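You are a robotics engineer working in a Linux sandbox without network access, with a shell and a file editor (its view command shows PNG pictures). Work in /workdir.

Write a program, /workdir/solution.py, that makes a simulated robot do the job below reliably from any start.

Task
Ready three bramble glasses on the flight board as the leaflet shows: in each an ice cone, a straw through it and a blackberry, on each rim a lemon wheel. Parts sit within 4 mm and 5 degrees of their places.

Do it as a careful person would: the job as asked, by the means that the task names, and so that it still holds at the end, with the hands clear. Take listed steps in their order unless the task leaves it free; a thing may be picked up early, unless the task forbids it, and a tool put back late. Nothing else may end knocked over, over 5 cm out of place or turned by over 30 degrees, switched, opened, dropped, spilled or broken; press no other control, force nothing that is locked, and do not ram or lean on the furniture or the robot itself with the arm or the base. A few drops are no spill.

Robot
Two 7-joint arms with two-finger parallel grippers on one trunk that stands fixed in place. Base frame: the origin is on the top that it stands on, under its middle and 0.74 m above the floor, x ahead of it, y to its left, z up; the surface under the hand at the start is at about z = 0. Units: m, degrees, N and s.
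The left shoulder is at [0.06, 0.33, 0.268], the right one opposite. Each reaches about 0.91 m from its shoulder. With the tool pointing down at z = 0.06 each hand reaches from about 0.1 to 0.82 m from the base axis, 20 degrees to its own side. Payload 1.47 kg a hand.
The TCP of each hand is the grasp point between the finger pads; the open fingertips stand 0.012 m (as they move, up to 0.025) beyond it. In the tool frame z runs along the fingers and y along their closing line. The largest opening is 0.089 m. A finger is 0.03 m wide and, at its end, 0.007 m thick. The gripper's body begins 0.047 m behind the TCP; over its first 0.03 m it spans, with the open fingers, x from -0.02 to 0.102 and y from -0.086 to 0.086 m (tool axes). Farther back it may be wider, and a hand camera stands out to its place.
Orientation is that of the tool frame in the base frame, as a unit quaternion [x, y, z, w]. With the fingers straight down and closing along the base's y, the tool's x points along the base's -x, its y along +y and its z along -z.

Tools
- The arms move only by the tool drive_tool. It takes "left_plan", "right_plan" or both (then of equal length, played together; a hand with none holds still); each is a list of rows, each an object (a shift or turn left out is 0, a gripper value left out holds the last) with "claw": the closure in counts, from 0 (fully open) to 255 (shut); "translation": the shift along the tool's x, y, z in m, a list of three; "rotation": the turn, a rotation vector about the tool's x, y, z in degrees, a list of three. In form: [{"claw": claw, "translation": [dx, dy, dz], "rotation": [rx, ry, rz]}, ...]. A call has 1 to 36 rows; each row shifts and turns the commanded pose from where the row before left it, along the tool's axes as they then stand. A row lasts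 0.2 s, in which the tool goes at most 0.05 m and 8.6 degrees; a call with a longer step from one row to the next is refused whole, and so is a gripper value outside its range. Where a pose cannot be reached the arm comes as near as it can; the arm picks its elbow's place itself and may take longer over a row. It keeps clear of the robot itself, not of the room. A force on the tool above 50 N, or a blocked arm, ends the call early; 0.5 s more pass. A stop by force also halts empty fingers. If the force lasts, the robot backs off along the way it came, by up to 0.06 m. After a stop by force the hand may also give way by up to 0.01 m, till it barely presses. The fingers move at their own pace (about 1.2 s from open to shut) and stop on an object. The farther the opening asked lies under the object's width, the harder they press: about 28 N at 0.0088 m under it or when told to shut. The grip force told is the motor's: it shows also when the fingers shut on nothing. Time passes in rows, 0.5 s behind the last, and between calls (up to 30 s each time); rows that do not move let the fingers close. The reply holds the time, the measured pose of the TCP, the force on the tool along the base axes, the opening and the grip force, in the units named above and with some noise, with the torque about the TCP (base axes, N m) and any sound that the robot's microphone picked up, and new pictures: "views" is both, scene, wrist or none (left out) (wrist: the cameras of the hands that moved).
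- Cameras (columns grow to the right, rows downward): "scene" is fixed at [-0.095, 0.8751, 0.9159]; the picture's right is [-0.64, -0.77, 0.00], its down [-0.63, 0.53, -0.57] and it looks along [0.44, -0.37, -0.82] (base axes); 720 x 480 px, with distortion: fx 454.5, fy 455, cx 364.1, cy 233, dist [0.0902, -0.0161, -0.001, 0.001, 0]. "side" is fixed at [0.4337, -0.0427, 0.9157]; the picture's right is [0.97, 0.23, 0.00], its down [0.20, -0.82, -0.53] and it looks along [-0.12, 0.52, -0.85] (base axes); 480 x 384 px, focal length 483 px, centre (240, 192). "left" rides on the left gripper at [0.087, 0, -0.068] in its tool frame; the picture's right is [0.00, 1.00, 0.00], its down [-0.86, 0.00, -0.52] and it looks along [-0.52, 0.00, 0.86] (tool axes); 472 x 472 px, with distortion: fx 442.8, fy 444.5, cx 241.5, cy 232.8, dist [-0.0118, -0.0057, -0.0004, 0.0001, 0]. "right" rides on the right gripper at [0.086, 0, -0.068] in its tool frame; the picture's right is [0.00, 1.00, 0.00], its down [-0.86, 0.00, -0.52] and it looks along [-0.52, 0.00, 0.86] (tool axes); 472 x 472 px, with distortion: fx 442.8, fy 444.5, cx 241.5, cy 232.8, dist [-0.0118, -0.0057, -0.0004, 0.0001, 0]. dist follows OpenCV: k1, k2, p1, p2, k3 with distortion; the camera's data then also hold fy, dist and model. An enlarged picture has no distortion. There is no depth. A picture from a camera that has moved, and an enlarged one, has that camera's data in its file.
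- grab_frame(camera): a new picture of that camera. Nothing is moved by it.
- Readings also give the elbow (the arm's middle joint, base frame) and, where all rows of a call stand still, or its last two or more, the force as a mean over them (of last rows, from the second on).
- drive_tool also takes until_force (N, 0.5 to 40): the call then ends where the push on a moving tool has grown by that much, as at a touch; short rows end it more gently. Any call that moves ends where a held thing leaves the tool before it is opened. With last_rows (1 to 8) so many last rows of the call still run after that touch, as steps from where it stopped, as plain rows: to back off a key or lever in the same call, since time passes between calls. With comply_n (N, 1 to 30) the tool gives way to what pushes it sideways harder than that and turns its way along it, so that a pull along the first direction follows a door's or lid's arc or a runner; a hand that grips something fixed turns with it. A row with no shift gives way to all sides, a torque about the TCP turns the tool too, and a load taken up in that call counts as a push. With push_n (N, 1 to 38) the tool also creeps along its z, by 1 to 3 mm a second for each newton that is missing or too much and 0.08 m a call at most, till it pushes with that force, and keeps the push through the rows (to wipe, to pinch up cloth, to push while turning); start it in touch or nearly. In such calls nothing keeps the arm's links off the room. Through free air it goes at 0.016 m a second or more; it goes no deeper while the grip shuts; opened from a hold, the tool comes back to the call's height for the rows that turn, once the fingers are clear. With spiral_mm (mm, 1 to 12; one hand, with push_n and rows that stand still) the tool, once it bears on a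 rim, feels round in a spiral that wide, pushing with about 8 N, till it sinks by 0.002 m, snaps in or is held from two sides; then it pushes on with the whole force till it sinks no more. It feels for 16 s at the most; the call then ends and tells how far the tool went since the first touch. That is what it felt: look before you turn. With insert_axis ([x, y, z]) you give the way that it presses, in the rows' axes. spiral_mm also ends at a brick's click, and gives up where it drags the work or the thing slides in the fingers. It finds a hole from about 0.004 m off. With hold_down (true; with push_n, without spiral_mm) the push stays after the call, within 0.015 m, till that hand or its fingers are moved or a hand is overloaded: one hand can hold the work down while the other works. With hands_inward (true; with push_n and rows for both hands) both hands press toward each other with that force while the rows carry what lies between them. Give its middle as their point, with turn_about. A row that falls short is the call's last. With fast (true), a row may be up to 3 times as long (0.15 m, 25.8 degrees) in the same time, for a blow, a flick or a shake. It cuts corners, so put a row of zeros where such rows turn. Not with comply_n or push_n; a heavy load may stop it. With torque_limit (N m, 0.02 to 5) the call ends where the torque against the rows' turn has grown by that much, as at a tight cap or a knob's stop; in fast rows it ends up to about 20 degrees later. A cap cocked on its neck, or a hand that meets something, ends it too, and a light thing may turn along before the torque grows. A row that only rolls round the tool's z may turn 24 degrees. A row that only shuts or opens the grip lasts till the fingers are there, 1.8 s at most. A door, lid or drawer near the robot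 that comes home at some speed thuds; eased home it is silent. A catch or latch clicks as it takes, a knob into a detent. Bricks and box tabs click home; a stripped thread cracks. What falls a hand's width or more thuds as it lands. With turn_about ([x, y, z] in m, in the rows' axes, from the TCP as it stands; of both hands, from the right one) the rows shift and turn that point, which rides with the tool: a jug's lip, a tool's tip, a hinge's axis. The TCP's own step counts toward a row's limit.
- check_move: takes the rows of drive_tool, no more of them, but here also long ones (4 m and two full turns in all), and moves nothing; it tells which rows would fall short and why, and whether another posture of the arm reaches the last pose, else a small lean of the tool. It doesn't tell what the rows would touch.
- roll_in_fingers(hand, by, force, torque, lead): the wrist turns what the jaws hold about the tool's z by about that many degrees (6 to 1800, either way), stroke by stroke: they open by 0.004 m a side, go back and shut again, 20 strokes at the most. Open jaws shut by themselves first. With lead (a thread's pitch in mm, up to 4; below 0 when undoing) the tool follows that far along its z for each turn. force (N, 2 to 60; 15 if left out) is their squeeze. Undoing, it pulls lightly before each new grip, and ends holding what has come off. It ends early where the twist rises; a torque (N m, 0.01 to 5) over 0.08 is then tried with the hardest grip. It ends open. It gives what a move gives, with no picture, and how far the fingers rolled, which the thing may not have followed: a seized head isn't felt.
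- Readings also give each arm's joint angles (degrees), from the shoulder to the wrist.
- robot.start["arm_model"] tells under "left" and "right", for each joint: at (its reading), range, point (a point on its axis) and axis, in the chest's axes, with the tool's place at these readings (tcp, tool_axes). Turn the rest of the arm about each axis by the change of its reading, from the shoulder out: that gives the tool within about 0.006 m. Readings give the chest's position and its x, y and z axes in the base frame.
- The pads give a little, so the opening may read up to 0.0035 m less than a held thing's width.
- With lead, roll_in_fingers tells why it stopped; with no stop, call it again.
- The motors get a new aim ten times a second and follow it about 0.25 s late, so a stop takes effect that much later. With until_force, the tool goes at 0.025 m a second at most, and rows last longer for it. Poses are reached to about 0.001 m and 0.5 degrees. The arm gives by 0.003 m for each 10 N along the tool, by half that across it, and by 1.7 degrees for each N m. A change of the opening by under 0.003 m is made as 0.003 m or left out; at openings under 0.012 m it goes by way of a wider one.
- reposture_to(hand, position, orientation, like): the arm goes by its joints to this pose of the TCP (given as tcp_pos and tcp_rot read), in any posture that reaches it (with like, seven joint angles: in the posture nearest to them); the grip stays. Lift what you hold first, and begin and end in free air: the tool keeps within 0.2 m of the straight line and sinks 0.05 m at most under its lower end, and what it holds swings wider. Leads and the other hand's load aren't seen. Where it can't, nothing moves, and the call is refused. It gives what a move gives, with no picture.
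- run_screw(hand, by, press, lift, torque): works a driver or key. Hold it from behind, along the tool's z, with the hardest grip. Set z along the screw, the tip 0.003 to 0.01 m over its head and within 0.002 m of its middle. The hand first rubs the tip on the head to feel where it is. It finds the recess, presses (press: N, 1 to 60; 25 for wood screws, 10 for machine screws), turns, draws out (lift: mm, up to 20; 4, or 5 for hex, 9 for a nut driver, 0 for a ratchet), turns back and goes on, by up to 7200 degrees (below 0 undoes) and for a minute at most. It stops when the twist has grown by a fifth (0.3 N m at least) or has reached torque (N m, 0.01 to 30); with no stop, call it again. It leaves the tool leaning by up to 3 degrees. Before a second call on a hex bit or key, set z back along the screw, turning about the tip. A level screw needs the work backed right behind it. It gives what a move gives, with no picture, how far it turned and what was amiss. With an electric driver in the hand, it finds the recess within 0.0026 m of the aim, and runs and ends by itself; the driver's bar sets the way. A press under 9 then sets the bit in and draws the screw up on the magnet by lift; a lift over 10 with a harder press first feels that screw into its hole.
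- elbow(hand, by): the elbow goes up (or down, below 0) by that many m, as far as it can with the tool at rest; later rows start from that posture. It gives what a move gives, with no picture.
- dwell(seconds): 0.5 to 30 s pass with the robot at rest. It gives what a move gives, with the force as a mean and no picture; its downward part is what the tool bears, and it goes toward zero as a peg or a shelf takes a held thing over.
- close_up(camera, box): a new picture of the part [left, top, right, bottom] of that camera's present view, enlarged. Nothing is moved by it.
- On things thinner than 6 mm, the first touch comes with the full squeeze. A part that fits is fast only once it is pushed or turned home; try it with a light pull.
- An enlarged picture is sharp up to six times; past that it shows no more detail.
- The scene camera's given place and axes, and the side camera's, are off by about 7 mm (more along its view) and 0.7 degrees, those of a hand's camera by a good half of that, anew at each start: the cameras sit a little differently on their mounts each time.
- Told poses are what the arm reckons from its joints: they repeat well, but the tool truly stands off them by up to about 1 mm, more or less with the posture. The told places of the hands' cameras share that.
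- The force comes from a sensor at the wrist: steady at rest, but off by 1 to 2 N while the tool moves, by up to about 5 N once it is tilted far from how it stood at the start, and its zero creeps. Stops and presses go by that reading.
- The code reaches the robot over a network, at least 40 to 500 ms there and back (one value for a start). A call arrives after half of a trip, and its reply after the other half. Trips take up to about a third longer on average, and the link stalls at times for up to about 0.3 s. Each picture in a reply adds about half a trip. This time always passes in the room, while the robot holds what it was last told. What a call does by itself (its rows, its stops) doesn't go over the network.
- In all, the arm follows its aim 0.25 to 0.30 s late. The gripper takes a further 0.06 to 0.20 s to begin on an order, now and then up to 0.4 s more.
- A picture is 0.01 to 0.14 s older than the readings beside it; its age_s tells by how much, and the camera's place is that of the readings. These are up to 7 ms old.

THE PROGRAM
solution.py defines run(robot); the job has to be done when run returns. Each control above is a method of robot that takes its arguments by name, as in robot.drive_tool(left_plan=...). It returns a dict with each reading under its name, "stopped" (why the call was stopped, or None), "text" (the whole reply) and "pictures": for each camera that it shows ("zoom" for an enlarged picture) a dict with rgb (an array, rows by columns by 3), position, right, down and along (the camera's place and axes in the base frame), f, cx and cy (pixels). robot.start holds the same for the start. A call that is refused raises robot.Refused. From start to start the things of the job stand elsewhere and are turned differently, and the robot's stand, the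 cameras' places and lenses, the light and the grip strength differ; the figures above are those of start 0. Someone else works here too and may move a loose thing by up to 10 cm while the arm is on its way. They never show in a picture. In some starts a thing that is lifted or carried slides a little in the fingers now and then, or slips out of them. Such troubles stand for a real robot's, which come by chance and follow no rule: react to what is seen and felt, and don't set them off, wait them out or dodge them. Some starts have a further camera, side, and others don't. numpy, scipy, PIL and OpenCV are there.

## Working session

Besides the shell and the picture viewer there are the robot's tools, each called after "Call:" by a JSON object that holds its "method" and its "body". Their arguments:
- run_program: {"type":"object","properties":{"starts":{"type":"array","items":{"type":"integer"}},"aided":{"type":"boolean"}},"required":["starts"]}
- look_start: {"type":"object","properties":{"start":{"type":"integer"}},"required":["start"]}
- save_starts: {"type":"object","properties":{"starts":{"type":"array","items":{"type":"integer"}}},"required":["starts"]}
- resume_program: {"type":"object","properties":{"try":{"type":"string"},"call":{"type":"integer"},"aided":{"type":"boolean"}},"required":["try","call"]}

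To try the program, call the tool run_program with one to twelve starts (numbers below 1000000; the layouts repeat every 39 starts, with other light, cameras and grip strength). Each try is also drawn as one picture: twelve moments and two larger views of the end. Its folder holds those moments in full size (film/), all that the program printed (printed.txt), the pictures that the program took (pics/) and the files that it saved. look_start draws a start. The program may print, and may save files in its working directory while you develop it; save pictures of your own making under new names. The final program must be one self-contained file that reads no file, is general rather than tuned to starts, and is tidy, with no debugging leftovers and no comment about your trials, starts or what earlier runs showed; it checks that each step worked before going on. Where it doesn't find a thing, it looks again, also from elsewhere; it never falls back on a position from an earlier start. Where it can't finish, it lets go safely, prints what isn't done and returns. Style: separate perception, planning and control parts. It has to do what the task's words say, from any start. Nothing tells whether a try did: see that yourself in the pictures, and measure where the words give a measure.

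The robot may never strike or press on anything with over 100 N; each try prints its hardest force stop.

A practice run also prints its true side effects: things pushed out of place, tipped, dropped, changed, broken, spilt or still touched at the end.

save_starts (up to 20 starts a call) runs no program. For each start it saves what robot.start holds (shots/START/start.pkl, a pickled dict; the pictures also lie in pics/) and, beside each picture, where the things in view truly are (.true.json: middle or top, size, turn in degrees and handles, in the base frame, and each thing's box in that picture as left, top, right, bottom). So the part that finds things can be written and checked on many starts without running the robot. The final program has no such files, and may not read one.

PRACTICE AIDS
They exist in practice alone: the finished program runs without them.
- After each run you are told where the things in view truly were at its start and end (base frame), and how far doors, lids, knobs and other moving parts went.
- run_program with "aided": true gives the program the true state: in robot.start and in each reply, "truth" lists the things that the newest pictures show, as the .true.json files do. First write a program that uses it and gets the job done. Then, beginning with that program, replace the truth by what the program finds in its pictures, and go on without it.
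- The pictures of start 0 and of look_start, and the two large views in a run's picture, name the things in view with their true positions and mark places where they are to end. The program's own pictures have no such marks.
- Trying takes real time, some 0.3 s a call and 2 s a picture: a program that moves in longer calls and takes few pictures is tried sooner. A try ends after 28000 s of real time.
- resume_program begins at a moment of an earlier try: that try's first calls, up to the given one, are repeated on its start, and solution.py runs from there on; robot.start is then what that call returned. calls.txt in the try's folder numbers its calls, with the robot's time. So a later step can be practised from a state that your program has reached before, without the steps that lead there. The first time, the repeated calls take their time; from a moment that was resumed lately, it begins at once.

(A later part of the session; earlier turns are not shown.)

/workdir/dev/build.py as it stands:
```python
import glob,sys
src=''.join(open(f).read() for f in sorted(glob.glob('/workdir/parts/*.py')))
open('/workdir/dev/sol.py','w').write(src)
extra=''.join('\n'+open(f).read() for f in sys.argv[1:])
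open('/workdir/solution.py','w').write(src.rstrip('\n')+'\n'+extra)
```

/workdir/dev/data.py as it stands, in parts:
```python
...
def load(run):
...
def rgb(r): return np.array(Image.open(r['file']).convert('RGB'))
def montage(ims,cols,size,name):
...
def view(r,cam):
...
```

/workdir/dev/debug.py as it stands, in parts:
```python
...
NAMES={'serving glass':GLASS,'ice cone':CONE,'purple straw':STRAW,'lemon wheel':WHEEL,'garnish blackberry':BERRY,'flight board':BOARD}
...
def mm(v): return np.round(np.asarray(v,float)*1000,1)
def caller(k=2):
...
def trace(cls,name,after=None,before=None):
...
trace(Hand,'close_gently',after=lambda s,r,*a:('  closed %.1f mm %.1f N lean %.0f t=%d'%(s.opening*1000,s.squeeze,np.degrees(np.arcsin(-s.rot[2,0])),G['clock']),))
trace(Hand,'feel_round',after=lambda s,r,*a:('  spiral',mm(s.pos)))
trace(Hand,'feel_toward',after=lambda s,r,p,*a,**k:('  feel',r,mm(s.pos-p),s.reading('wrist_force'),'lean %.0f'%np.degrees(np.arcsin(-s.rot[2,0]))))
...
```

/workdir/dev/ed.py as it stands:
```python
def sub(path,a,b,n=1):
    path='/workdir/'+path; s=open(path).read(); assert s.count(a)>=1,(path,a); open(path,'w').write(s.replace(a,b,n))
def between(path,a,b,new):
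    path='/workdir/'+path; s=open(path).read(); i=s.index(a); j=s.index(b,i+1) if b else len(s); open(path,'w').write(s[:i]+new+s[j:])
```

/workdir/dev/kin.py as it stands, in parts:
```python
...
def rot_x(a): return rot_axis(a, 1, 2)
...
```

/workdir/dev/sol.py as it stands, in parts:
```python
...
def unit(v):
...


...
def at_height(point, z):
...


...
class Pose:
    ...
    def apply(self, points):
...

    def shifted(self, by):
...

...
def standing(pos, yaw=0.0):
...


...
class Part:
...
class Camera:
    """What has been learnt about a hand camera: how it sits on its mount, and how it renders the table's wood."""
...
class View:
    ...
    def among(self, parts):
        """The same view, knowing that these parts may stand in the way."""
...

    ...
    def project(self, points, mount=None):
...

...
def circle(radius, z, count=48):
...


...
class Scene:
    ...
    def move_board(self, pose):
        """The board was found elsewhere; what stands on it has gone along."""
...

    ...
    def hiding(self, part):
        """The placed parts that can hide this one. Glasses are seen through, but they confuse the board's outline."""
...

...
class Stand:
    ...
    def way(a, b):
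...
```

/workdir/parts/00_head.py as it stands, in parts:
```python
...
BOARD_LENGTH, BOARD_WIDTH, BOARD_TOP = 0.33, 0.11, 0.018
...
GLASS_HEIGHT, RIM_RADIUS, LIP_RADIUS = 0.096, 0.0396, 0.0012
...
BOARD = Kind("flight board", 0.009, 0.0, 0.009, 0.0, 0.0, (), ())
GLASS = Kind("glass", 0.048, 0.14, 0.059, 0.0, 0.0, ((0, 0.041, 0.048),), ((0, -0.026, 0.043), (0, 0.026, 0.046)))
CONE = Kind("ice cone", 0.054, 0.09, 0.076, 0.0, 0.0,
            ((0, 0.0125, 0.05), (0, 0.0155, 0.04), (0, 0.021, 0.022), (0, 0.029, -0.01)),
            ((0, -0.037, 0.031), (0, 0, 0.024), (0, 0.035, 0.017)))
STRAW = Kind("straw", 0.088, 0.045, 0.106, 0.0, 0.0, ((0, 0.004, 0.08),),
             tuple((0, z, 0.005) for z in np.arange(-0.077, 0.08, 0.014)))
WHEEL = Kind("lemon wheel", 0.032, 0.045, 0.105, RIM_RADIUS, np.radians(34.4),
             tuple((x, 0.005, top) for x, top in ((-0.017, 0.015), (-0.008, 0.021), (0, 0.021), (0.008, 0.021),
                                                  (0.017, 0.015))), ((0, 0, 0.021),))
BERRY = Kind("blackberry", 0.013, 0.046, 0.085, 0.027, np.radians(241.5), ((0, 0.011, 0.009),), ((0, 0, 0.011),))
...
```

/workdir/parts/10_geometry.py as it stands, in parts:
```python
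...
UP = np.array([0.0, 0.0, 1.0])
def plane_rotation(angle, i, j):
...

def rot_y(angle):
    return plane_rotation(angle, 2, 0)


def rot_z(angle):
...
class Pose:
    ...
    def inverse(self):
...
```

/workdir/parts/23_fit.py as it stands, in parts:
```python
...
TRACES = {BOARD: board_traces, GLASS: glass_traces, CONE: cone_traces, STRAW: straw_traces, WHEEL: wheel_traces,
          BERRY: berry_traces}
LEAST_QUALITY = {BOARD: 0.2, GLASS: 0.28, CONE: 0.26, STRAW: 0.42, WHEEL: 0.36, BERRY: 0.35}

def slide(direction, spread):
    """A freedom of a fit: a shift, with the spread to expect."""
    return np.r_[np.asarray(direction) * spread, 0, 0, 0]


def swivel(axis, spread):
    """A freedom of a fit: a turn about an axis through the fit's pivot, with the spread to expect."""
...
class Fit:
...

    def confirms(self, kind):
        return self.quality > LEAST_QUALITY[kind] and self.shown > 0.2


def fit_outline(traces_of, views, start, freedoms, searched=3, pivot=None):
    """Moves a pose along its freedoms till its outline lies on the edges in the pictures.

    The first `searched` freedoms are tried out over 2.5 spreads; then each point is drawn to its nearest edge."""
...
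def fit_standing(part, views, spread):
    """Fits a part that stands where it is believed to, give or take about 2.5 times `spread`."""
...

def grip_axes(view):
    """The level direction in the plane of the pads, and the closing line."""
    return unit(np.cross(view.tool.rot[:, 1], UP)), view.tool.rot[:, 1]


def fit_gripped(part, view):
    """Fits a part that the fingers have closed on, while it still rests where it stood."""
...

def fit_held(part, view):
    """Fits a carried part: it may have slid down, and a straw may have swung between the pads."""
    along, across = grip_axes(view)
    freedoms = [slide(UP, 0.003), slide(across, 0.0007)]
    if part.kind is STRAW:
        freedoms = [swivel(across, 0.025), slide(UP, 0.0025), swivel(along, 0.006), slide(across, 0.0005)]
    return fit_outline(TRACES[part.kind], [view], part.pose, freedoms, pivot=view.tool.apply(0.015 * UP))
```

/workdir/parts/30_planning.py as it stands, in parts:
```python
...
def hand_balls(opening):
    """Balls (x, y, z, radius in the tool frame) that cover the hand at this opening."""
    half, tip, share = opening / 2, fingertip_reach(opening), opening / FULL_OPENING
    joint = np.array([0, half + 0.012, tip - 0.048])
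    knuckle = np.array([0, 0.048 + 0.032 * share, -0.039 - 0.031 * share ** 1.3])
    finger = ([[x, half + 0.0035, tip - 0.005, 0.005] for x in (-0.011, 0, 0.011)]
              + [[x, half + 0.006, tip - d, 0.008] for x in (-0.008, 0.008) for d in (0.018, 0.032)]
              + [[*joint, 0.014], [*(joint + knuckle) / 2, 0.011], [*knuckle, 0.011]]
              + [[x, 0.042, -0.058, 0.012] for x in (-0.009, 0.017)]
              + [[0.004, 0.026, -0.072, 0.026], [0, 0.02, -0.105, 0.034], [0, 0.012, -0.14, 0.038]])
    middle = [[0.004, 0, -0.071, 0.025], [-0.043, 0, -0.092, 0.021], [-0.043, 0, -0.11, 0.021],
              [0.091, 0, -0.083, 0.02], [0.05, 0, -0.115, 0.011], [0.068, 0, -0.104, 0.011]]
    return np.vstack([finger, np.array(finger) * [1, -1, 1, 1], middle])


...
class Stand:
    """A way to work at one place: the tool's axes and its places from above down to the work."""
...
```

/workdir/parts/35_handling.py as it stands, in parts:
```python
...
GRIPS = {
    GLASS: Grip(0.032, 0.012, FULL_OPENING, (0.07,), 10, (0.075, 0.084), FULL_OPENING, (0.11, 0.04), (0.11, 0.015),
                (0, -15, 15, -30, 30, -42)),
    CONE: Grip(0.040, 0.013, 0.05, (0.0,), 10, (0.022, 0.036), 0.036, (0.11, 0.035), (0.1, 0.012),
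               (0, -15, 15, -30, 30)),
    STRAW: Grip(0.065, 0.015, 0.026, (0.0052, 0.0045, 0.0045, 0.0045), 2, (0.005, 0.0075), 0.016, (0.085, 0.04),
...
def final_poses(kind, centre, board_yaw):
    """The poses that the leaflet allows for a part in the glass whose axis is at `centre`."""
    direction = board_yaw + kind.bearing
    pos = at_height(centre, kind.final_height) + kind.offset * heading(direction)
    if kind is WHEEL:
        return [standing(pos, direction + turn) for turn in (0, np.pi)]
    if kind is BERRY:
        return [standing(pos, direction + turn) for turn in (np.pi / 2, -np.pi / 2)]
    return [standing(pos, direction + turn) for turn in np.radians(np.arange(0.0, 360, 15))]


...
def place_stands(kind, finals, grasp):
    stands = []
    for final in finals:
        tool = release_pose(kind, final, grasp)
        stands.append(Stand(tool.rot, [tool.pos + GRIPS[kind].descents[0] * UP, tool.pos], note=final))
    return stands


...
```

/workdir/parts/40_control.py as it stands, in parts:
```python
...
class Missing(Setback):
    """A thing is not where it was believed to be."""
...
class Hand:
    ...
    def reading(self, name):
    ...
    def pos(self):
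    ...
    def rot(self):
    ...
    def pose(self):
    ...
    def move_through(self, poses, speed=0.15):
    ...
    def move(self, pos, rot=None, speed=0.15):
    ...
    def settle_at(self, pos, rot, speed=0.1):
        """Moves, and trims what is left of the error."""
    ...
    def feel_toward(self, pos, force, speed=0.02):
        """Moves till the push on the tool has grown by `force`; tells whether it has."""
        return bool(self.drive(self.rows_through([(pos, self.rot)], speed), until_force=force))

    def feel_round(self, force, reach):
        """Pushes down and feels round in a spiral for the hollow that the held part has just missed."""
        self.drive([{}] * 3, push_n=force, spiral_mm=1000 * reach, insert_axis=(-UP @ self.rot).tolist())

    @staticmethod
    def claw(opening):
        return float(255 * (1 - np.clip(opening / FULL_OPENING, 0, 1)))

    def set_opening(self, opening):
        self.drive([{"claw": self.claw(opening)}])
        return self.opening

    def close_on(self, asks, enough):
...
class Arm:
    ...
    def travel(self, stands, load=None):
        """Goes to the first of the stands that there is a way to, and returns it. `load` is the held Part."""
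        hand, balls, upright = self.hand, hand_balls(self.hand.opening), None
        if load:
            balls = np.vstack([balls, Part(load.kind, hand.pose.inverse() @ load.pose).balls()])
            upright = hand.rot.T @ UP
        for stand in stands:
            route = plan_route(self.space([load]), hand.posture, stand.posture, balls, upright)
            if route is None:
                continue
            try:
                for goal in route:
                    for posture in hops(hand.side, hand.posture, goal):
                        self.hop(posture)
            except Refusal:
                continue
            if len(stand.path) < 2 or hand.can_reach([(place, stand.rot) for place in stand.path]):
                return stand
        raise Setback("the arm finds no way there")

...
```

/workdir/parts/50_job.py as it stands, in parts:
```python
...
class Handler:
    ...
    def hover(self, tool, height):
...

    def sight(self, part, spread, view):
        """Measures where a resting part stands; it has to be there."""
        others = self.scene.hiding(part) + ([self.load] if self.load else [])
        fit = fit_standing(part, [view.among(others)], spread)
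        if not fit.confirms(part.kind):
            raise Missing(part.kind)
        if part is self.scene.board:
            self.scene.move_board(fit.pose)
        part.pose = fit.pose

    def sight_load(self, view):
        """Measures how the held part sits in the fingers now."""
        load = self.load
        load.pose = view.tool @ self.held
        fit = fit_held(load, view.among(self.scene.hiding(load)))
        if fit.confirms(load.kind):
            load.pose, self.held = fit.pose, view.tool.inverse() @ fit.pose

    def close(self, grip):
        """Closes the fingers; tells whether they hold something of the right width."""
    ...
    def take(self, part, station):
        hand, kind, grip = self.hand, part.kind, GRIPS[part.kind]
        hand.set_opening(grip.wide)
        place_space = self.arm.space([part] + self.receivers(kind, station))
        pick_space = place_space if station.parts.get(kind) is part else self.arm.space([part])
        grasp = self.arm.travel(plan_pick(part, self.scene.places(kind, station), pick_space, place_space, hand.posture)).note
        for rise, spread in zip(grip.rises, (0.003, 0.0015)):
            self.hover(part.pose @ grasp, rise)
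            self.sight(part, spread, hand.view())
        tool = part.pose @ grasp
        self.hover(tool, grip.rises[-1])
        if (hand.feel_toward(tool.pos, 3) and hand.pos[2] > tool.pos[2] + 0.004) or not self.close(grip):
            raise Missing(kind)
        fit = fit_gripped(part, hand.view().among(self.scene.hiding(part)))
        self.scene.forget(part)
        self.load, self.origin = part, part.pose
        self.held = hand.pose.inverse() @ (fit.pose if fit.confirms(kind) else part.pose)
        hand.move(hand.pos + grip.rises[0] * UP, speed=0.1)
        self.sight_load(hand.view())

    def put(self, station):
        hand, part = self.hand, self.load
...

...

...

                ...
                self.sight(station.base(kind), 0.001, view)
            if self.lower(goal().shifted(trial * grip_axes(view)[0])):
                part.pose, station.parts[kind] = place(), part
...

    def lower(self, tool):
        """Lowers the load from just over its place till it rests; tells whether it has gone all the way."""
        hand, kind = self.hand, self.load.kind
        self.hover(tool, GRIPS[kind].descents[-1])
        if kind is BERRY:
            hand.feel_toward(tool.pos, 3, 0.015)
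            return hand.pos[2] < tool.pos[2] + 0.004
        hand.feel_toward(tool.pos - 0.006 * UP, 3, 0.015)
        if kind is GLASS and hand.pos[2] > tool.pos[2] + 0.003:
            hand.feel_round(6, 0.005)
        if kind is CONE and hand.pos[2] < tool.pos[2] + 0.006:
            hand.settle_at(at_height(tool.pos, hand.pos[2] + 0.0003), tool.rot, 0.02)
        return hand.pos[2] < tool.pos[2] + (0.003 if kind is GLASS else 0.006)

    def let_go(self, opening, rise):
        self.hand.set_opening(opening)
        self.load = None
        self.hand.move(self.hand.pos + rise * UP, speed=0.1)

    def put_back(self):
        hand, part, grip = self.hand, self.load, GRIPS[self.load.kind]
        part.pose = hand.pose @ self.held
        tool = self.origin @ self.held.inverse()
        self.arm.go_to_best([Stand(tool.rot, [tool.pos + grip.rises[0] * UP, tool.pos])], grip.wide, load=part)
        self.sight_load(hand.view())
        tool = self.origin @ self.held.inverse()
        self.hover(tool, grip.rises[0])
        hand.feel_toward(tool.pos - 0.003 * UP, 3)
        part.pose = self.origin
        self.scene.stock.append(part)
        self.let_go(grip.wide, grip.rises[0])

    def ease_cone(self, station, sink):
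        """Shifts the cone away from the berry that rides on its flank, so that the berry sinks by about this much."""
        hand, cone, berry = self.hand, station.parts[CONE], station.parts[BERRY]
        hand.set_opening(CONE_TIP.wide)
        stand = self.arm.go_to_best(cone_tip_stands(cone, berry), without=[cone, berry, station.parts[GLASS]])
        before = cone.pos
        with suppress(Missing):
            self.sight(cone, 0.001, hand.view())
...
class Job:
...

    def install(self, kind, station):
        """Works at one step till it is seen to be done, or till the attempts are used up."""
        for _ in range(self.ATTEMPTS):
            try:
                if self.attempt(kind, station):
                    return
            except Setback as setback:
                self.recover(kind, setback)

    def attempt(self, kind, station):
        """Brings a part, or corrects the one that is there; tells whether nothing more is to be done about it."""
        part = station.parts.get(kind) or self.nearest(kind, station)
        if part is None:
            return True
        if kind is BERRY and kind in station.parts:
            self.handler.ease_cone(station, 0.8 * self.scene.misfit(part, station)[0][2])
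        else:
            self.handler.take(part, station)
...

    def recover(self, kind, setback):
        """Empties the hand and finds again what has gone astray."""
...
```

```bash
cd /workdir && sed -n '/== glass/,/== ice cone/p' runs/039_start8/log.txt | cut -c1-170 | head -90
```

```text
  66 == glass 1 t=109
  73   v29 take standing glass q 0.65 sh 1.00 moved [-0.8  0.1  0. ] tilt 0.0 ERR [-1.1 -0.5  0. ] tilt 0
  77   v30 take standing glass q 0.45 sh 1.00 moved [-0.1 -0.1  0. ] tilt 0.0 ERR [-1.1 -0.6  0. ] tilt 0
  81   feel False [-0.4  0.   0.1] [0.3 0.  0. ] lean 0
  82   closed 80.9 mm 28.1 N lean 0
  83   v31 take gripped glass q 0.60 sh 0.24 moved [ 0.1 -0.8 -0. ] tilt 0.0 ERR [-1.  -0.5 -0. ] tilt 0
  85   v32 sight_load held glass q 0.61 sh 0.24 moved [-0.  -0.1  0. ] tilt 0.1 ERR [-2.1 -0.3 -0.5] tilt 0
  88   v33 sight_load held glass q 0.58 sh 0.24 moved [-0.2 -0.2 -0.2] tilt 0.3 ERR [-1.3  0.2 -0.8] tilt 0
  88   v33 put standing flight board q 0.33 sh 0.30 moved [ 0.  -0.6  0. ] tilt 0.0 ERR [-1.3 -0.7  0. ] tilt 0 yaw -0
  92   v34 sight_load held glass q 0.61 sh 0.24 moved [-0.2 -0.3 -0.1] tilt 0.4 ERR [-2.  -0.4 -0.7] tilt 0
  96   feel True [-0.2  0.  12.1] [ 0.2  0.  -3.4] lean -0
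  97   spiral [294.  190.4  93.7]
 103   v36 inspect standing flight board q 0.37 sh 0.35 moved [-1.  -0.9  0. ] tilt 0.0 ERR [-0.3  0.4  0. ] tilt 0 yaw -1
 103   v36 inspect freely glass q 0.68 sh 1.00 moved [-2.6 -1.2  0.3] tilt 0.0 ERR [-0.8 -0.4  0.3] tilt 0
 103   MISFIT glass [-2.6 -1.2  0.3] 0 
 103 == glass 0 t=171
 110   v37 take standing glass q 0.47 sh 0.95 moved [0.  0.1 0. ] tilt 0.0 ERR [-1.2 -0.4  0. ] tilt 0
 114   v38 take standing glass q 0.24 sh 1.00 UNCONFIRMED moved [-0.1  0.2  0. ] tilt 0.0 ERR [-1.3 -0.2  0. ] tilt 0
 114   SETBACK in take Missing a glass was not found
 122   v40 take_stock resting glass q 0.65 sh 1.00 moved [ 0. -0.  0.] tilt 0.0 ERR [-1.4 -0.1  0. ] tilt 0
 126   v42 take_stock resting glass q 0.64 sh 1.00 moved [-0. -0.  0.] tilt 0.0 ERR [-1.  -0.3  0. ] tilt 0
 126 stock glass [[194.0, 439.0, 48.0], [529.0, 373.0, 48.0]]
 134   v43 take standing glass q 0.70 sh 1.00 moved [0.5 0.  0. ] tilt 0.0 ERR [-0.9 -0.1  0. ] tilt 0
 138   v44 take standing glass q 0.65 sh 0.80 moved [ 0.5 -0.4  0. ] tilt 0.0 ERR [-0.4 -0.5  0. ] tilt 0
 142   feel False [-0.6 -0.5 -0.6] [ 0.3  0.2 -0.3] lean -30
 143   closed 81.3 mm 27.3 N lean -30
 144   v45 take gripped glass q 0.53 sh 0.31 moved [-0.3 -0.5  0. ] tilt 0.0 ERR [ 0.3 -1.   0. ] tilt 0
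 146   v46 sight_load held glass q 0.55 sh 0.31 moved [-0.2 -0.7 -1.6] tilt 0.1 ERR [ 0.4 -0.8 -1.1] tilt 0
 150   v47 sight_load held glass q 0.08 sh 0.34 UNCONFIRMED moved [ 0.6 -0.2 -5.7] tilt 0.2 ERR [-0.7  0.5 -6.2] tilt 1
 150   v47 put standing flight board q 0.45 sh 0.11 UNCONFIRMED moved [-0.8  0.1  0. ] tilt 0.0 ERR [-1.1  0.4  0. ] tilt 0 yaw -0
 150   SETBACK in put Missing a flight board was not found
 154   v48 sight_load held glass q 0.11 sh 0.33 UNCONFIRMED moved [-0.2 -0.9 -1.4] tilt 0.1 ERR [-1.3 -2.2 -1.8] tilt 0
 158   feel True [ 0.4 -0.6  3.1] [ 0.4 -0.1 -3.7] lean -30
 168   v52 find_board_again standing flight board q 0.32 sh 1.00 moved [-0.7 -1.7  0. ] tilt 0.0 ERR [-0.7 -0.7  0. ] tilt 0 yaw -1
 168 board again [285.3  80.3   9. ]
 175   v53 take standing glass q 0.70 sh 1.00 moved [-0.6  0.6  0. ] tilt 0.0 ERR [ 0.1 -0.9  0. ] tilt 0
 179   v54 take standing glass q 0.64 sh 0.79 moved [ 0.1 -0.2  0. ] tilt 0.0 ERR [ 0.2 -1.   0. ] tilt 0
 183   feel False [ 0.1 -0.6  0.1] [ 0.4  0.  -0.1] lean -30
 184   closed 80.6 mm 28.5 N lean -30
 185   v55 take gripped glass q 0.52 sh 0.30 moved [ 0. -1. -0.] tilt 0.0 ERR [ 0.2 -1.1 -0. ] tilt 0
 187   v56 sight_load held glass q 0.55 sh 0.31 moved [-0.2 -0.6 -2. ] tilt 0.1 ERR [-0.5 -0.8 -1.4] tilt 0
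 191   v57 sight_load held glass q 0.18 sh 0.32 UNCONFIRMED moved [-0.4  0.1 -1.5] tilt 0.1 ERR [-1.9  0.8 -2.8] tilt 0
 191   v57 put standing flight board q 0.47 sh 0.11 UNCONFIRMED moved [-0.3  0.   0. ] tilt 0.0 ERR [-1.1 -0.6  0. ] tilt 0 yaw -0
 191   SETBACK in put Missing a flight board was not found
 195   v58 sight_load held glass q 0.51 sh 0.31 moved [-0.  -0.1  0.1] tilt 0.3 ERR [ 0.5 -1.  -1.7] tilt 0
 199   feel True [0.1 0.3 1.6] [ 0.5 -0.3 -3.5] lean -30
 209   v62 find_board_again standing flight board q 0.33 sh 1.00 moved [-0.7 -1.6  0. ] tilt 0.0 ERR [-0.7 -0.6  0. ] tilt 0 yaw -1
 209 board again [285.3  80.4   9. ]
 216   v63 take standing glass q 0.70 sh 1.00 moved [0.6 1.2 0. ] tilt 0.0 ERR [-0.2 -0.8  0. ] tilt 0
 220   v64 take standing glass q 0.64 sh 0.80 moved [ 0.2 -0.   0. ] tilt 0.0 ERR [-0.  -0.9  0. ] tilt 0
 224   feel False [-0.4 -0.3 -0.1] [ 0.6 -0.1 -0.1] lean -30
 225   closed 80.2 mm 26.7 N lean -30
 226   v65 take gripped glass q 0.55 sh 0.30 moved [ 0.2 -1.   0. ] tilt 0.0 ERR [ 0.1 -0.9  0. ] tilt 0
 228   v66 sight_load held glass q 0.54 sh 0.31 moved [ 0.   0.1 -2.6] tilt 0.1 ERR [-0.2 -0.7 -2.3] tilt 0
 232   v67 sight_load held glass q 0.12 sh 0.34 UNCONFIRMED moved [ 2.  -0.8 -5. ] tilt 0.2 ERR [ 1.4  0.9 -0.9] tilt 1
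 232   v67 put standing flight board q 0.48 sh 0.11 UNCONFIRMED moved [-0.5  0.   0. ] tilt 0.0 ERR [-1.2 -0.6  0. ] tilt 0 yaw -0
 232   SETBACK in put Missing a flight board was not found
 236   v68 sight_load held glass q 0.08 sh 0.33 UNCONFIRMED moved [ 0.4  1.5 -4.1] tilt 0.3 ERR [-1.3  0.1 -0.2] tilt 1
 240   feel True [-1.9  0.   7.6] [ 0.2 -0.2 -3. ] lean -30
 250   v72 find_board_again standing flight board q 0.33 sh 1.00 moved [-0.7 -1.6  0. ] tilt 0.0 ERR [-0.7 -0.6  0. ] tilt 0 yaw -1
 250 board again [285.3  80.4   9. ]
 257   v73 take standing glass q 0.70 sh 1.00 moved [ 0.9 -0.2  0. ] tilt 0.0 ERR [-0.1 -1.1  0. ] tilt 0
 261   v74 take standing glass q 0.64 sh 0.79 moved [0.3 0.1 0. ] tilt 0.0 ERR [ 0.2 -1.   0. ] tilt 0
 265   feel False [-0.1  0.4 -0.9] [ 0.4 -0.5 -0.1] lean -30
 266   closed 81.3 mm 27.3 N lean -30
 267   v75 take gripped glass q 0.55 sh 0.30 moved [-0.1 -0.4 -0. ] tilt 0.0 ERR [ 0.  -0.5 -0. ] tilt 0
 269   v76 sight_load held glass q 0.34 sh 0.32 moved [-0.  -0.  -4.7] tilt 0.1 ERR [ 0.1 -1.1 -4.4] tilt 0
 273   v77 sight_load held glass q 0.18 sh 0.33 UNCONFIRMED moved [ 0.6 -0.2 -1.2] tilt 0.2 ERR [-0.9 -1.  -5.7] tilt 0
 273   v77 put standing flight board q 0.48 sh 0.11 UNCONFIRMED moved [-0.2  0.   0. ] tilt 0.0 ERR [-0.9 -0.6  0. ] tilt 0 yaw -0
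 273   SETBACK in put Missing a flight board was not found
 277   v78 sight_load held glass q 0.52 sh 0.31 moved [-0.1 -0.2  2. ] tilt 0.0 ERR [ 0.1 -0.7 -2.6] tilt 0
 281   feel False [ 0.2 -0.   0.4] [ 0.8  0.3 -1.7] lean -30
 291   v82 find_board_again standing flight board q 0.32 sh 1.00 moved [-0.2 -1.7  0. ] tilt 0.0 ERR [-0.2 -0.7  0. ] tilt 0 yaw -1
 291 board again [285.8  80.3   9. ]
 298   v83 take standing glass q 0.70 sh 1.00 moved [0.1 0.3 0. ] tilt 0.0 ERR [ 0.2 -0.8  0. ] tilt 0
 302   v84 take standing glass q 0.64 sh 0.81 moved [-0.  0.  0.] tilt 0.0 ERR [ 0.2 -0.8  0. ] tilt 0
 306   feel False [-0.2  0.9 -0.5] [ 0.7 -0.3 -0.2] lean -30
 307   closed 81.3 mm 28.0 N lean -30
 308   v85 take gripped glass q 0.56 sh 0.30 moved [ 0.3 -0.3 -0. ] tilt 0.0 ERR [ 0.4 -1.1 -0. ] tilt 0
 310   v86 sight_load held glass q 0.53 sh 0.31 moved [-0.1 -0.2 -1.6] tilt 0.1 ERR [ 0.2 -0.7 -2.3] tilt 0
 314   v87 sight_load held glass q 0.03 sh 0.31 UNCONFIRMED moved [-0.1  0.1 -0.3] tilt 0.1 ERR [-1.2 -0.1 -2.1] tilt 0
 314   v87 put standing flight board q 0.48 sh 0.11 UNCONFIRMED moved [-0.8  0.1  0. ] tilt 0.0 ERR [-1.  -0.6  0. ] tilt 0 yaw -0
 314   SETBACK in put Missing a flight board was not found
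 318   v88 sight_load held glass q 0.52 sh 0.32 moved [ 0.1  0.2 -0.7] tilt 0.2 ERR [-0.4 -1.5 -2.3] tilt 0
 322   feel False [-0.6  1.3  0.7] [ 1.1  0.5 -2. ] lean -30
 332   v92 find_board_again standing flight board q 0.32 sh 1.00 moved [-0.6 -1.7  0. ] tilt 0.0 ERR [-0.6 -0.7  0. ] tilt 0 yaw -1
 332 board again [285.4  80.3   9. ]
 332 == glass -1 t=459
 339   v93 take standing glass q 0.51 sh 1.00 moved [0.2 0.2 0. ] tilt 0.0 ERR [-0.8 -0.1  0. ] tilt 0
 343   v94 take standing glass q 0.52 sh 1.00 moved [ 0.4 -0.5  0. ] tilt 0.0 ERR [-0.4 -0.6  0. ] tilt 0
```

```bash
cd /workdir && python3 - <<'E'
import sys; sys.path.insert(0,'dev')
from data import *
R=load('039_start8'); S=load('039_start1')
print(len(R),len(S))
montage([rgb(R[i]) for i in (37,38,46,47,57)]+[rgb(S[186])],3,(472,472),'m1.png')
E
```

```text
216 200
```

View /workdir/pics/m1.png

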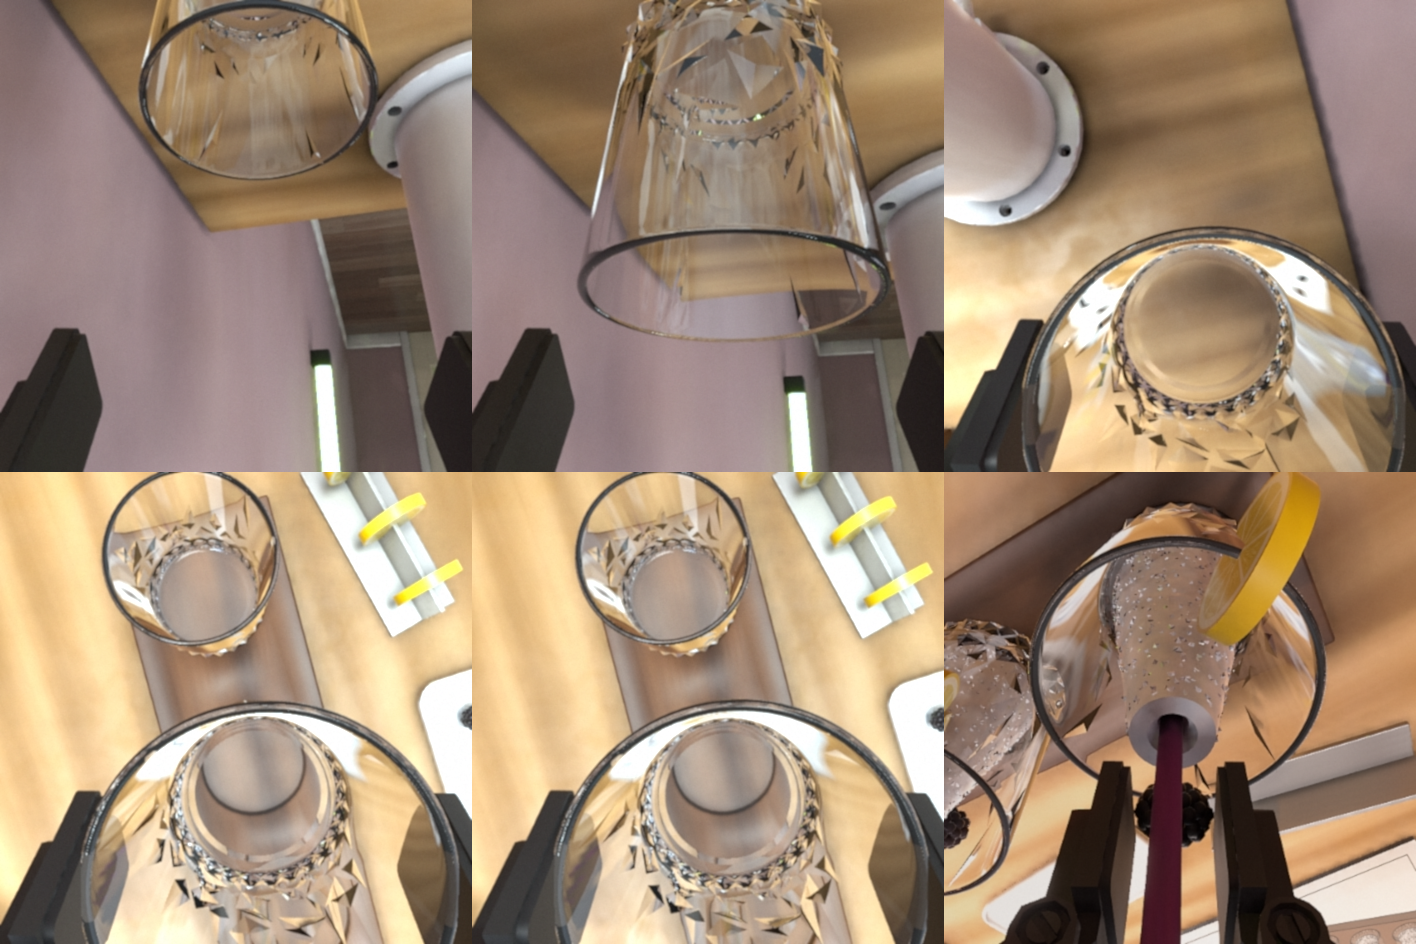

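```bash
cd /workdir && cat dev/tshow.py; python3 - <<'E'
import sys; sys.path.insert(0,'dev')
from data import *
R=load('039_start8')
ims=[]
for i in (46,47,57):
    r=R[i]; cam=Camera(); cam.mount=r['mount']; cam.wood=r['wood']; v=view(r,cam)
    name,k,st,en,q=r['fits'][0]
    t=min([t for t in r['truth'] if t['name']=='serving glass'],key=lambda t:np.linalg.norm(t['centre']-st[0]))
    print(name,k,q,t, st[0],en[0],r['mount']*1000)
    im=v.rgb.copy()
    for P,c in ((Pose(*st),(255,0,0)),(standing(t['centre']),(0,255,0))):
        for a in v.project(P.apply(circle(RIM_RADIUS,GLASS_HEIGHT/2-LIP_RADIUS/2,96))):
            if 0<=a[0]<471 and 0<=a[1]<471: cv2.circle(im,(int(a[0]),int(a[1])),1,c,-1)
    ims.append(im[200:])
montage(ims,2,(708,408),'m1.png')
E
```

```text
from data import *
K={k.name:k for k in KINDS+(BOARD,)}
# usage: kind fitname tag half count runs...
kn,fn,tag,half,count=sys.argv[1:6]; ims=[]
for run in sys.argv[6:]:
    R=load(run); cam=Camera(); cam.wood=R[-1]['wood']; cam.mount=R[-1]['mount']; n=0
    for i,r in enumerate(R):
        for name,k,a,b,q in r['fits']:
            if kn in k and name=='fit_'+fn and r['tag'].startswith(tag) and n<int(count):
                v=view(r,cam); p=Part(K[k],Pose(*a)); n+=1
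                f={'held':lambda:fit_held(p,v),'gripped':lambda:fit_gripped(p,v),'standing':lambda:fit_standing(p,[v],.002),'freely':lambda:fit_freely(p,[v],.002)}[fn]()
                im=overlay(f,v,float(half),200); cv2.putText(im,'%d q%.2f'%(i,f.quality),(2,14),0,.5,(255,0,0),1); ims.append(im)
montage(ims,6,(200,200),'m1.png')
fit_held glass 0.5488098690717028 {'name': 'serving glass', 'centre': [0.194, 0.438, 0.158], 'size': [0.082, 0.082, 0.096], 'yaw': 102.0, 'tilt': 0, 'foot_top_z': [0.11, 0.207]} [0.19 0.44 0.16] [0.19 0.44 0.16] [ 3.94 -5.33 -2.92  7.11 -0.85 -2.34]
fit_held glass 0.08325919513069396 {'name': 'serving glass', 'centre': [0.287, 0.081, 0.169], 'size': [0.082, 0.082, 0.096], 'yaw': 9.0, 'tilt': 1, 'foot_top_z': [0.121, 0.218]} [0.29 0.08 0.17] [0.29 0.08 0.16] [ 3.94 -5.33 -2.92  7.11 -0.85 -2.34]
fit_held glass 0.17657059008406836 {'name': 'serving glass', 'centre': [0.287, 0.08, 0.17], 'size': [0.082, 0.082, 0.096], 'yaw': 13.0, 'tilt': 0, 'foot_top_z': [0.122, 0.218]} [0.29 0.08 0.17] [0.29 0.08 0.17] [ 3.94 -5.33 -2.92  7.11 -0.85 -2.34]
```

View /workdir/pics/m1.png

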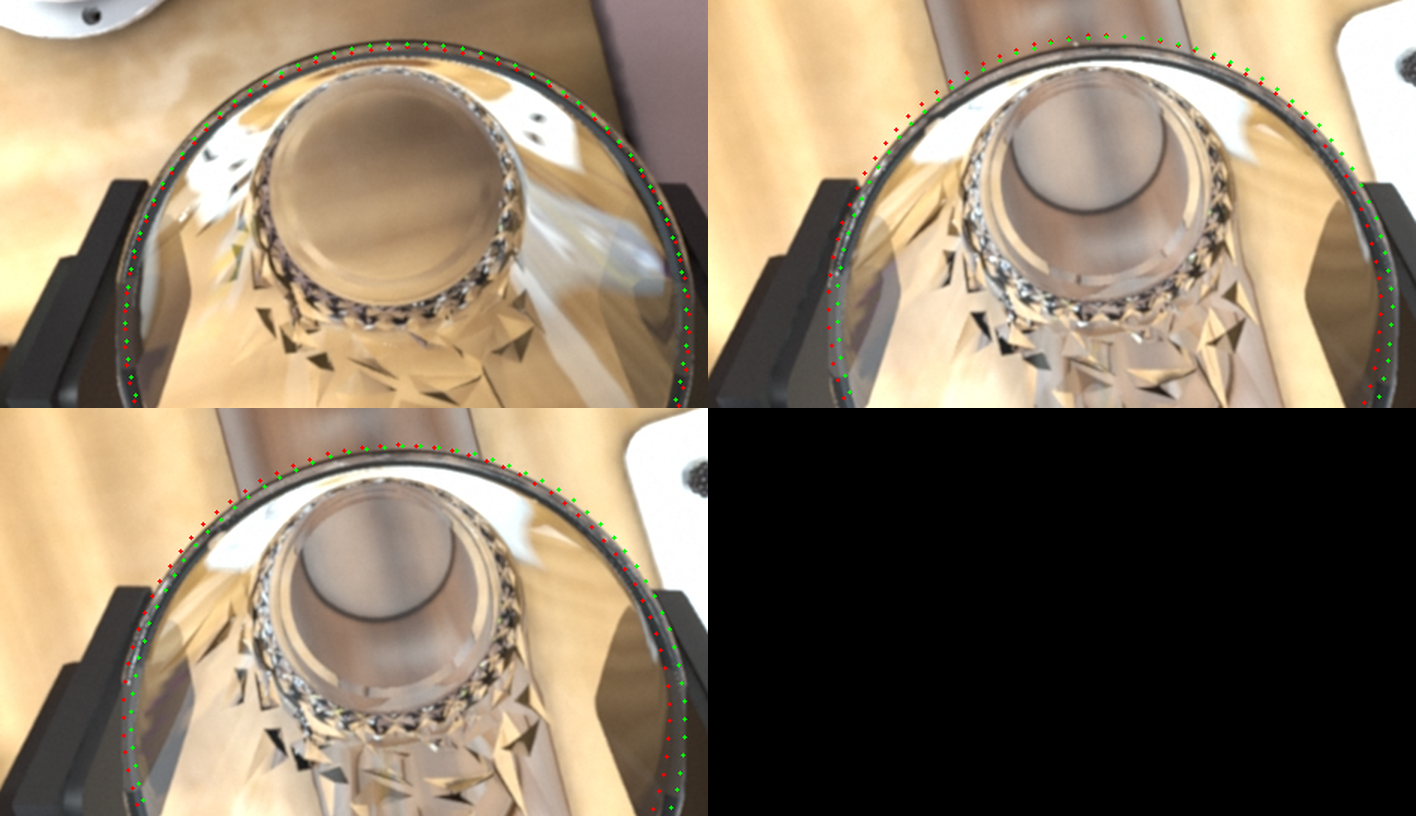

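```bash
cd /workdir && python3 - <<'E'
import sys; sys.path.insert(0,'dev')
from ed import *
sub('parts/30_planning.py','''              + [[x, 0.042, -0.058, 0.012] for x in (-0.009, 0.017)]
''','''              + [[x, y, -0.058, 0.012] for x in (-0.009, 0.017) for y in (0.007, 0.024, 0.042)]
''')
sub('parts/10_geometry.py','''def rot_y(angle):''','''def rot_x(angle):
    return plane_rotation(angle, 1, 2)


def rot_y(angle):''')
sub('parts/35_handling.py','''        return [standing(pos, direction + turn) for turn in (np.pi / 2, -np.pi / 2)]
''','''        return [Pose(pos, rot_z(direction + turn) @ rot_x(roll))       # it rolls as it falls, so any roll will do
                for roll in np.radians([0, -15, 15, -30, 30, -45, 45, -60, 60]) for turn in (np.pi / 2, -np.pi / 2)]
''')
sub('parts/35_handling.py','''        stands.append(Stand(tool.rot, [tool.pos + GRIPS[kind].descents[0] * UP, tool.pos], note=final))
''','''        drop = (tool @ grasp.inverse()).pos[2] - final.pos[2]
        if tool.rot[2, 2] < -0.6:
            stands.append(Stand(tool.rot, [tool.pos + GRIPS[kind].descents[0] * UP, tool.pos], 60 * drop, note=final))
''')
sub('parts/23_fit.py','''    def confirms(self, kind):
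        return self.quality > LEAST_QUALITY[kind] and self.shown > 0.2
''','''    def confirms(self, kind):
        return self.shown > LEAST_SHOWN[kind] and self.quality > LEAST_QUALITY[kind]

    def refutes(self, kind):
        """Whether the place is in view and clearly does not show the part."""
        return self.shown > LEAST_SHOWN[kind] and self.quality < 0.65 * LEAST_QUALITY[kind]
''')
sub('parts/23_fit.py','''

def slide(direction''','''LEAST_SHOWN = {BOARD: 0.08, GLASS: 0.15, CONE: 0.2, STRAW: 0.2, WHEEL: 0.2, BERRY: 0.2}


def slide(direction''')
between('parts/23_fit.py','def fit_held(',None,'''def fit_held(part, view):
    """Fits a carried part: it may have slid, but not upward, and a straw may have swung between the pads."""
    along, across = grip_axes(view)
    level = [slide(along, 0.0006), slide(across, 0.0007)]
    if part.kind is STRAW:
        level = [swivel(across, 0.025), swivel(along, 0.006), slide(across, 0.0005)]
    for freedoms in ([slide(UP, 0.003)] + level, level):
        fit = fit_outline(TRACES[part.kind], [view], part.pose, freedoms, pivot=view.tool.apply(0.015 * UP))
        if fit.pose.pos[2] < part.pos[2] + 0.0012:
            break
    return fit


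''')
sub('parts/40_control.py','''            upright = hand.rot.T @ UP
''','''            upright = None if load.kind is BERRY else hand.rot.T @ UP
''')
between('parts/50_job.py','    def sight(self, part','    def sight_load','''    def sight(self, part, spread, view):
        """Measures where a resting part stands; tells whether the view has shown it."""
        others = self.scene.hiding(part) + ([self.load] if self.load else [])
        fit = fit_standing(part, [view.among(others)], spread)
        if fit.refutes(part.kind):
            raise Missing(part.kind)
        if fit.confirms(part.kind):
            if part is self.scene.board:
                self.scene.move_board(fit.pose)
            part.pose = fit.pose
        return fit.confirms(part.kind)

''')
sub('parts/50_job.py','''        for rise, spread in zip(grip.rises, (0.003, 0.0015)):
            self.hover(part.pose @ grasp, rise)
            self.sight(part, spread, hand.view())
''','''        seen = False
        for rise in grip.rises:
            self.hover(part.pose @ grasp, rise)
            seen |= self.sight(part, 0.0015 if seen else 0.003, hand.view())
        if not seen:
            raise Missing(kind)
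''')
sub('parts/50_job.py','''        hand.feel_toward(tool.pos - 0.006 * UP, 3, 0.015)
''','''        if not hand.feel_toward(tool.pos - 0.006 * UP, 3, 0.015) and kind in (GLASS, CONE):
            return False
''')
between('parts/50_job.py','    def install(self','    def attempt(','''    def install(self, kind, station):
        """Works at one step till it is seen to be done, or till the attempts are used up."""
        setback = None
        for _ in range(self.ATTEMPTS):
            try:
                if setback:
                    self.recover(kind, setback)
                setback = None
                if self.attempt(kind, station):
                    return
            except Setback as latest:
                setback = latest
        if setback:
            with suppress(Setback):
                self.recover(kind, setback)

''')
sub('dev/debug.py','''trace(Job,'effort\'''','''def lost(s,r,k,*a,**kw):
    T={}
    for r in REC[-6:]:
        for t in r['truth']:
            if NAMES.get(t['name']) is k: T[tuple(t['centre'])]=t
    return ('TRUE',k.name,['%s %d'%(mm(t['centre']).round().astype(int),t['tilt']) for t in T.values()])
trace(Job,'recover',after=lost)
trace(Job,'effort\'''')
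E
cat > dev/l.sh <<'E'
#!/bin/bash
# notable events only
for d in "$@"; do for r in /workdir/runs/$d*; do echo "## $(basename $r)"; python3 - $r/log.txt <<'P'
import sys,re
out=''; cur=''; ev=[]
def flush():
    global out,ev
    if ev: out+='\n'+cur+' '+' '.join(ev[:7])+(' ...%d more'%(len(ev)-7) if len(ev)>7 else '')
    ev=[]
worst={}; last=''
for l in open(sys.argv[1]):
    n,l=l[:5].strip(),re.sub(r'\s+',' ',l[5:].strip()).replace('[ ','[').replace(' ]',']')
    if l.startswith('=='): flush(); cur=n+' '+re.sub(r' t=.*','',l[3:])+':'; mis=0
    elif l.startswith('FINAL'):
        flush()
        v=[[float(x) for x in m.split()] for m in re.findall(r'\[([^\]]*)\]',l)]
        bad=len(v)<3 or any(sum(x*x for x in a)**.5>3.2 for a in v) or ('berry' not in l and any(abs(int(x))>4 for m in re.findall(r'\] (\d+)/?(-?\d+)?',l) for x in m if x))
        if bad: out+='\n'+l
    elif l.startswith('end'): flush(); out+='\n'+l
    elif l.startswith('MISFIT'):
        mis+=1
        if mis>1 and 'berry' not in l or mis>2 or 'UNSEEN' in l: ev.append('redo'+re.sub(r'MISFIT [a-z ]+','',l))
    elif re.match(r'SETBACK in (take|put|put_back|ease|recover|inspect)|!!|DROP|.*Error|UNDONE|board again|TRUE',l):
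        if l!=last or True: ev.append('<'+n+' '+l.replace('SETBACK in ','').replace('Setback ','').replace('Missing ','').replace(' was not found',' n/f')[:110 if l.startswith('TRUE') else 60]+'>')
        last=l
flush()
print(out.strip('\n'))
P
done; done
E
python3 dev/build.py dev/debug.py; bash dev/l.sh 039
```

```text
## 039_start1
72 glass -1: <83 take a glass n/f>
713 blackberry 1: <766 put the arm finds no way there> <797 put the arm finds no way there> <836 put a glass n/f> <874 put the arm finds no way there> <938 put a blackberry does not go into its place> <977 put a glass n/f>
end t=1489 cpu 59
FINAL straw [2 -3 0] 0 [-1 -3 0] 0 [2 -3 0] 0
FINAL blackberry [3 2 1] 30/10 [0 -1 0] 28/-0 [0 0 39] 0/-11
## 039_start8
103 glass 0: <114 take a glass n/f> <150 put a flight board n/f> <168 board again [285.3 80.3 9.]> <191 put a flight board n/f> <209 board again [285.3 80.4 9.]> <232 put a flight board n/f> <250 board again [285.3 80.4 9.]> ...4 more
695 blackberry -1: <768 put a blackberry does not go into its place> <856 put a blackberry does not go into its place> <913 put a glass n/f> <985 put a blackberry does not go into its place> <1036 put a glass n/f> <1119 put a blackberry does not go into its place>
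end t=1383 cpu 60
FINAL glass [0 -1 0] 0 [9 109 0] 0 [-1 -1 0] 0
FINAL ice cone [1 -2 0] 0 [9 109 0] 0 [-1 -1 0] 0
FINAL straw [0 -2 0] 0 [10 108 0] 0 [0 -2 0] 0
FINAL lemon wheel [1 -1 0] 3/-0 [10 108 0] 3/-0 [1 -1 0] 3/-0
FINAL blackberry [-1 -4 40] 0/27 [10 109 1] 18/2 [0 -1 1] 18/2
```

```bash
cd /workdir && python3 - <<'E'
import sys; sys.path.insert(0,'dev')
from ed import *
between('parts/40_control.py','    def feel_round(','    @staticmethod','''    def bearing_side(self, depth):
        """Presses the load lightly on what it has touched, about `depth` under the TCP, and lifts it clear again.

        Returns the level direction in which the point of touch lies."""
        pos, force, moment = self.pos, self.reading("wrist_force"), self.reading("moment")
        self.move(pos - 0.0015 * UP, speed=0.01)
        force, moment = self.reading("wrist_force") - force, self.reading("moment") - moment
        self.move(pos + 0.002 * UP, speed=0.02)
        return unit(np.cross(UP, moment + depth * np.cross(UP, force)) + 1e-9)

''')
between('parts/50_job.py','    def lower(self','    def let_go','''    def lower(self, tool):
        """Lowers the load from just over its place till it rests; tells whether it has gone all the way."""
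        hand, kind = self.hand, self.load.kind
        self.hover(tool, GRIPS[kind].descents[-1])
        if kind is GLASS:
            return self.seat_glass(tool)
        if kind is BERRY:
            hand.feel_toward(tool.pos, 3, 0.015)
            return hand.pos[2] < tool.pos[2] + 0.004
        if not hand.feel_toward(tool.pos - 0.006 * UP, 3, 0.015) and kind is CONE:
            return False
        if kind is CONE and hand.pos[2] < tool.pos[2] + 0.006:
            hand.settle_at(at_height(tool.pos, hand.pos[2] + 0.0003), tool.rot, 0.02)
        return hand.pos[2] < tool.pos[2] + 0.006

    def seat_glass(self, tool):
        """A carried glass hangs a little askew, so its foot may land on the seat's edge, or in the seat but off centre."""
        hand, glass, aim = self.hand, self.load, tool.pos
        for _ in range(5):
            if not hand.feel_toward(aim - 0.006 * UP, 3, 0.015):
                return False
            if hand.pos[2] < aim[2] + 0.003:
                break
            aim = aim - 0.0018 * hand.bearing_side(hand.pos[2] - BOARD_TOP)
            hand.move(at_height(aim, hand.pos[2]), speed=0.02)
        else:
            return False
        place = tool @ self.held
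        hand.set_opening(GRIPS[GLASS].loose)
        fit = fit_gripped(Part(GLASS, place.shifted(aim - tool.pos)), hand.view())
        error = fit.pose.pos - place.pos
        if fit.confirms(GLASS) and np.linalg.norm(error) > 0.0007 and self.close(GRIPS[GLASS]):
            along = grip_axes(hand.pose)[0]
            aim = at_height(tool.pos + along * ((hand.pos - error - tool.pos) @ along), hand.pos[2])
            hand.move_through([(hand.pos + 0.002 * UP, tool.rot), (aim + 0.002 * UP, tool.rot)], 0.02)
            hand.feel_toward(aim - 0.003 * UP, 3, 0.015)
        return True

''')
s=open('parts/50_job.py').read().replace('grip_axes(view)[0]','grip_axes(view.tool)[0]').replace('hand, glass, aim = self.hand, self.load, tool.pos','hand, aim = self.hand, tool.pos'); open('parts/50_job.py','w').write(s)
s=open('parts/23_fit.py').read().replace('grip_axes(view)\n','grip_axes(view.tool)\n').replace('def grip_axes(view):','def grip_axes(tool):').replace('unit(np.cross(view.tool.rot[:, 1], UP)), view.tool.rot[:, 1]','unit(np.cross(tool.rot[:, 1], UP)), tool.rot[:, 1]'); open('parts/23_fit.py','w').write(s)
sub('dev/debug.py',"trace(Hand,'feel_round',after=lambda s,r,*a:('  spiral',mm(s.pos)))","trace(Hand,'bearing_side',after=lambda s,r,*a:('  side',(r*100).round(),'toolx',(s.rot[:,0]*100).round()))\ntrace(Hand,'move',after=lambda s,r,*a,**k:('   moved',mm(s.pos),s.reading('wrist_force'),mm(s.reading('moment'))) if caller(3)[0]=='bearing_side' else ('',))")
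E
grep -n "grip_axes" parts/*.py; python3 dev/build.py dev/debug.py
```

```text
parts/23_fit.py:221:def grip_axes(tool):
parts/23_fit.py:228:    along, across = grip_axes(view.tool)
parts/23_fit.py:237:    along, across = grip_axes(view.tool)
parts/50_job.py:244:            if self.lower(goal().shifted(trial * grip_axes(view.tool)[0])):
parts/50_job.py:283:            along = grip_axes(hand.pose)[0]
```

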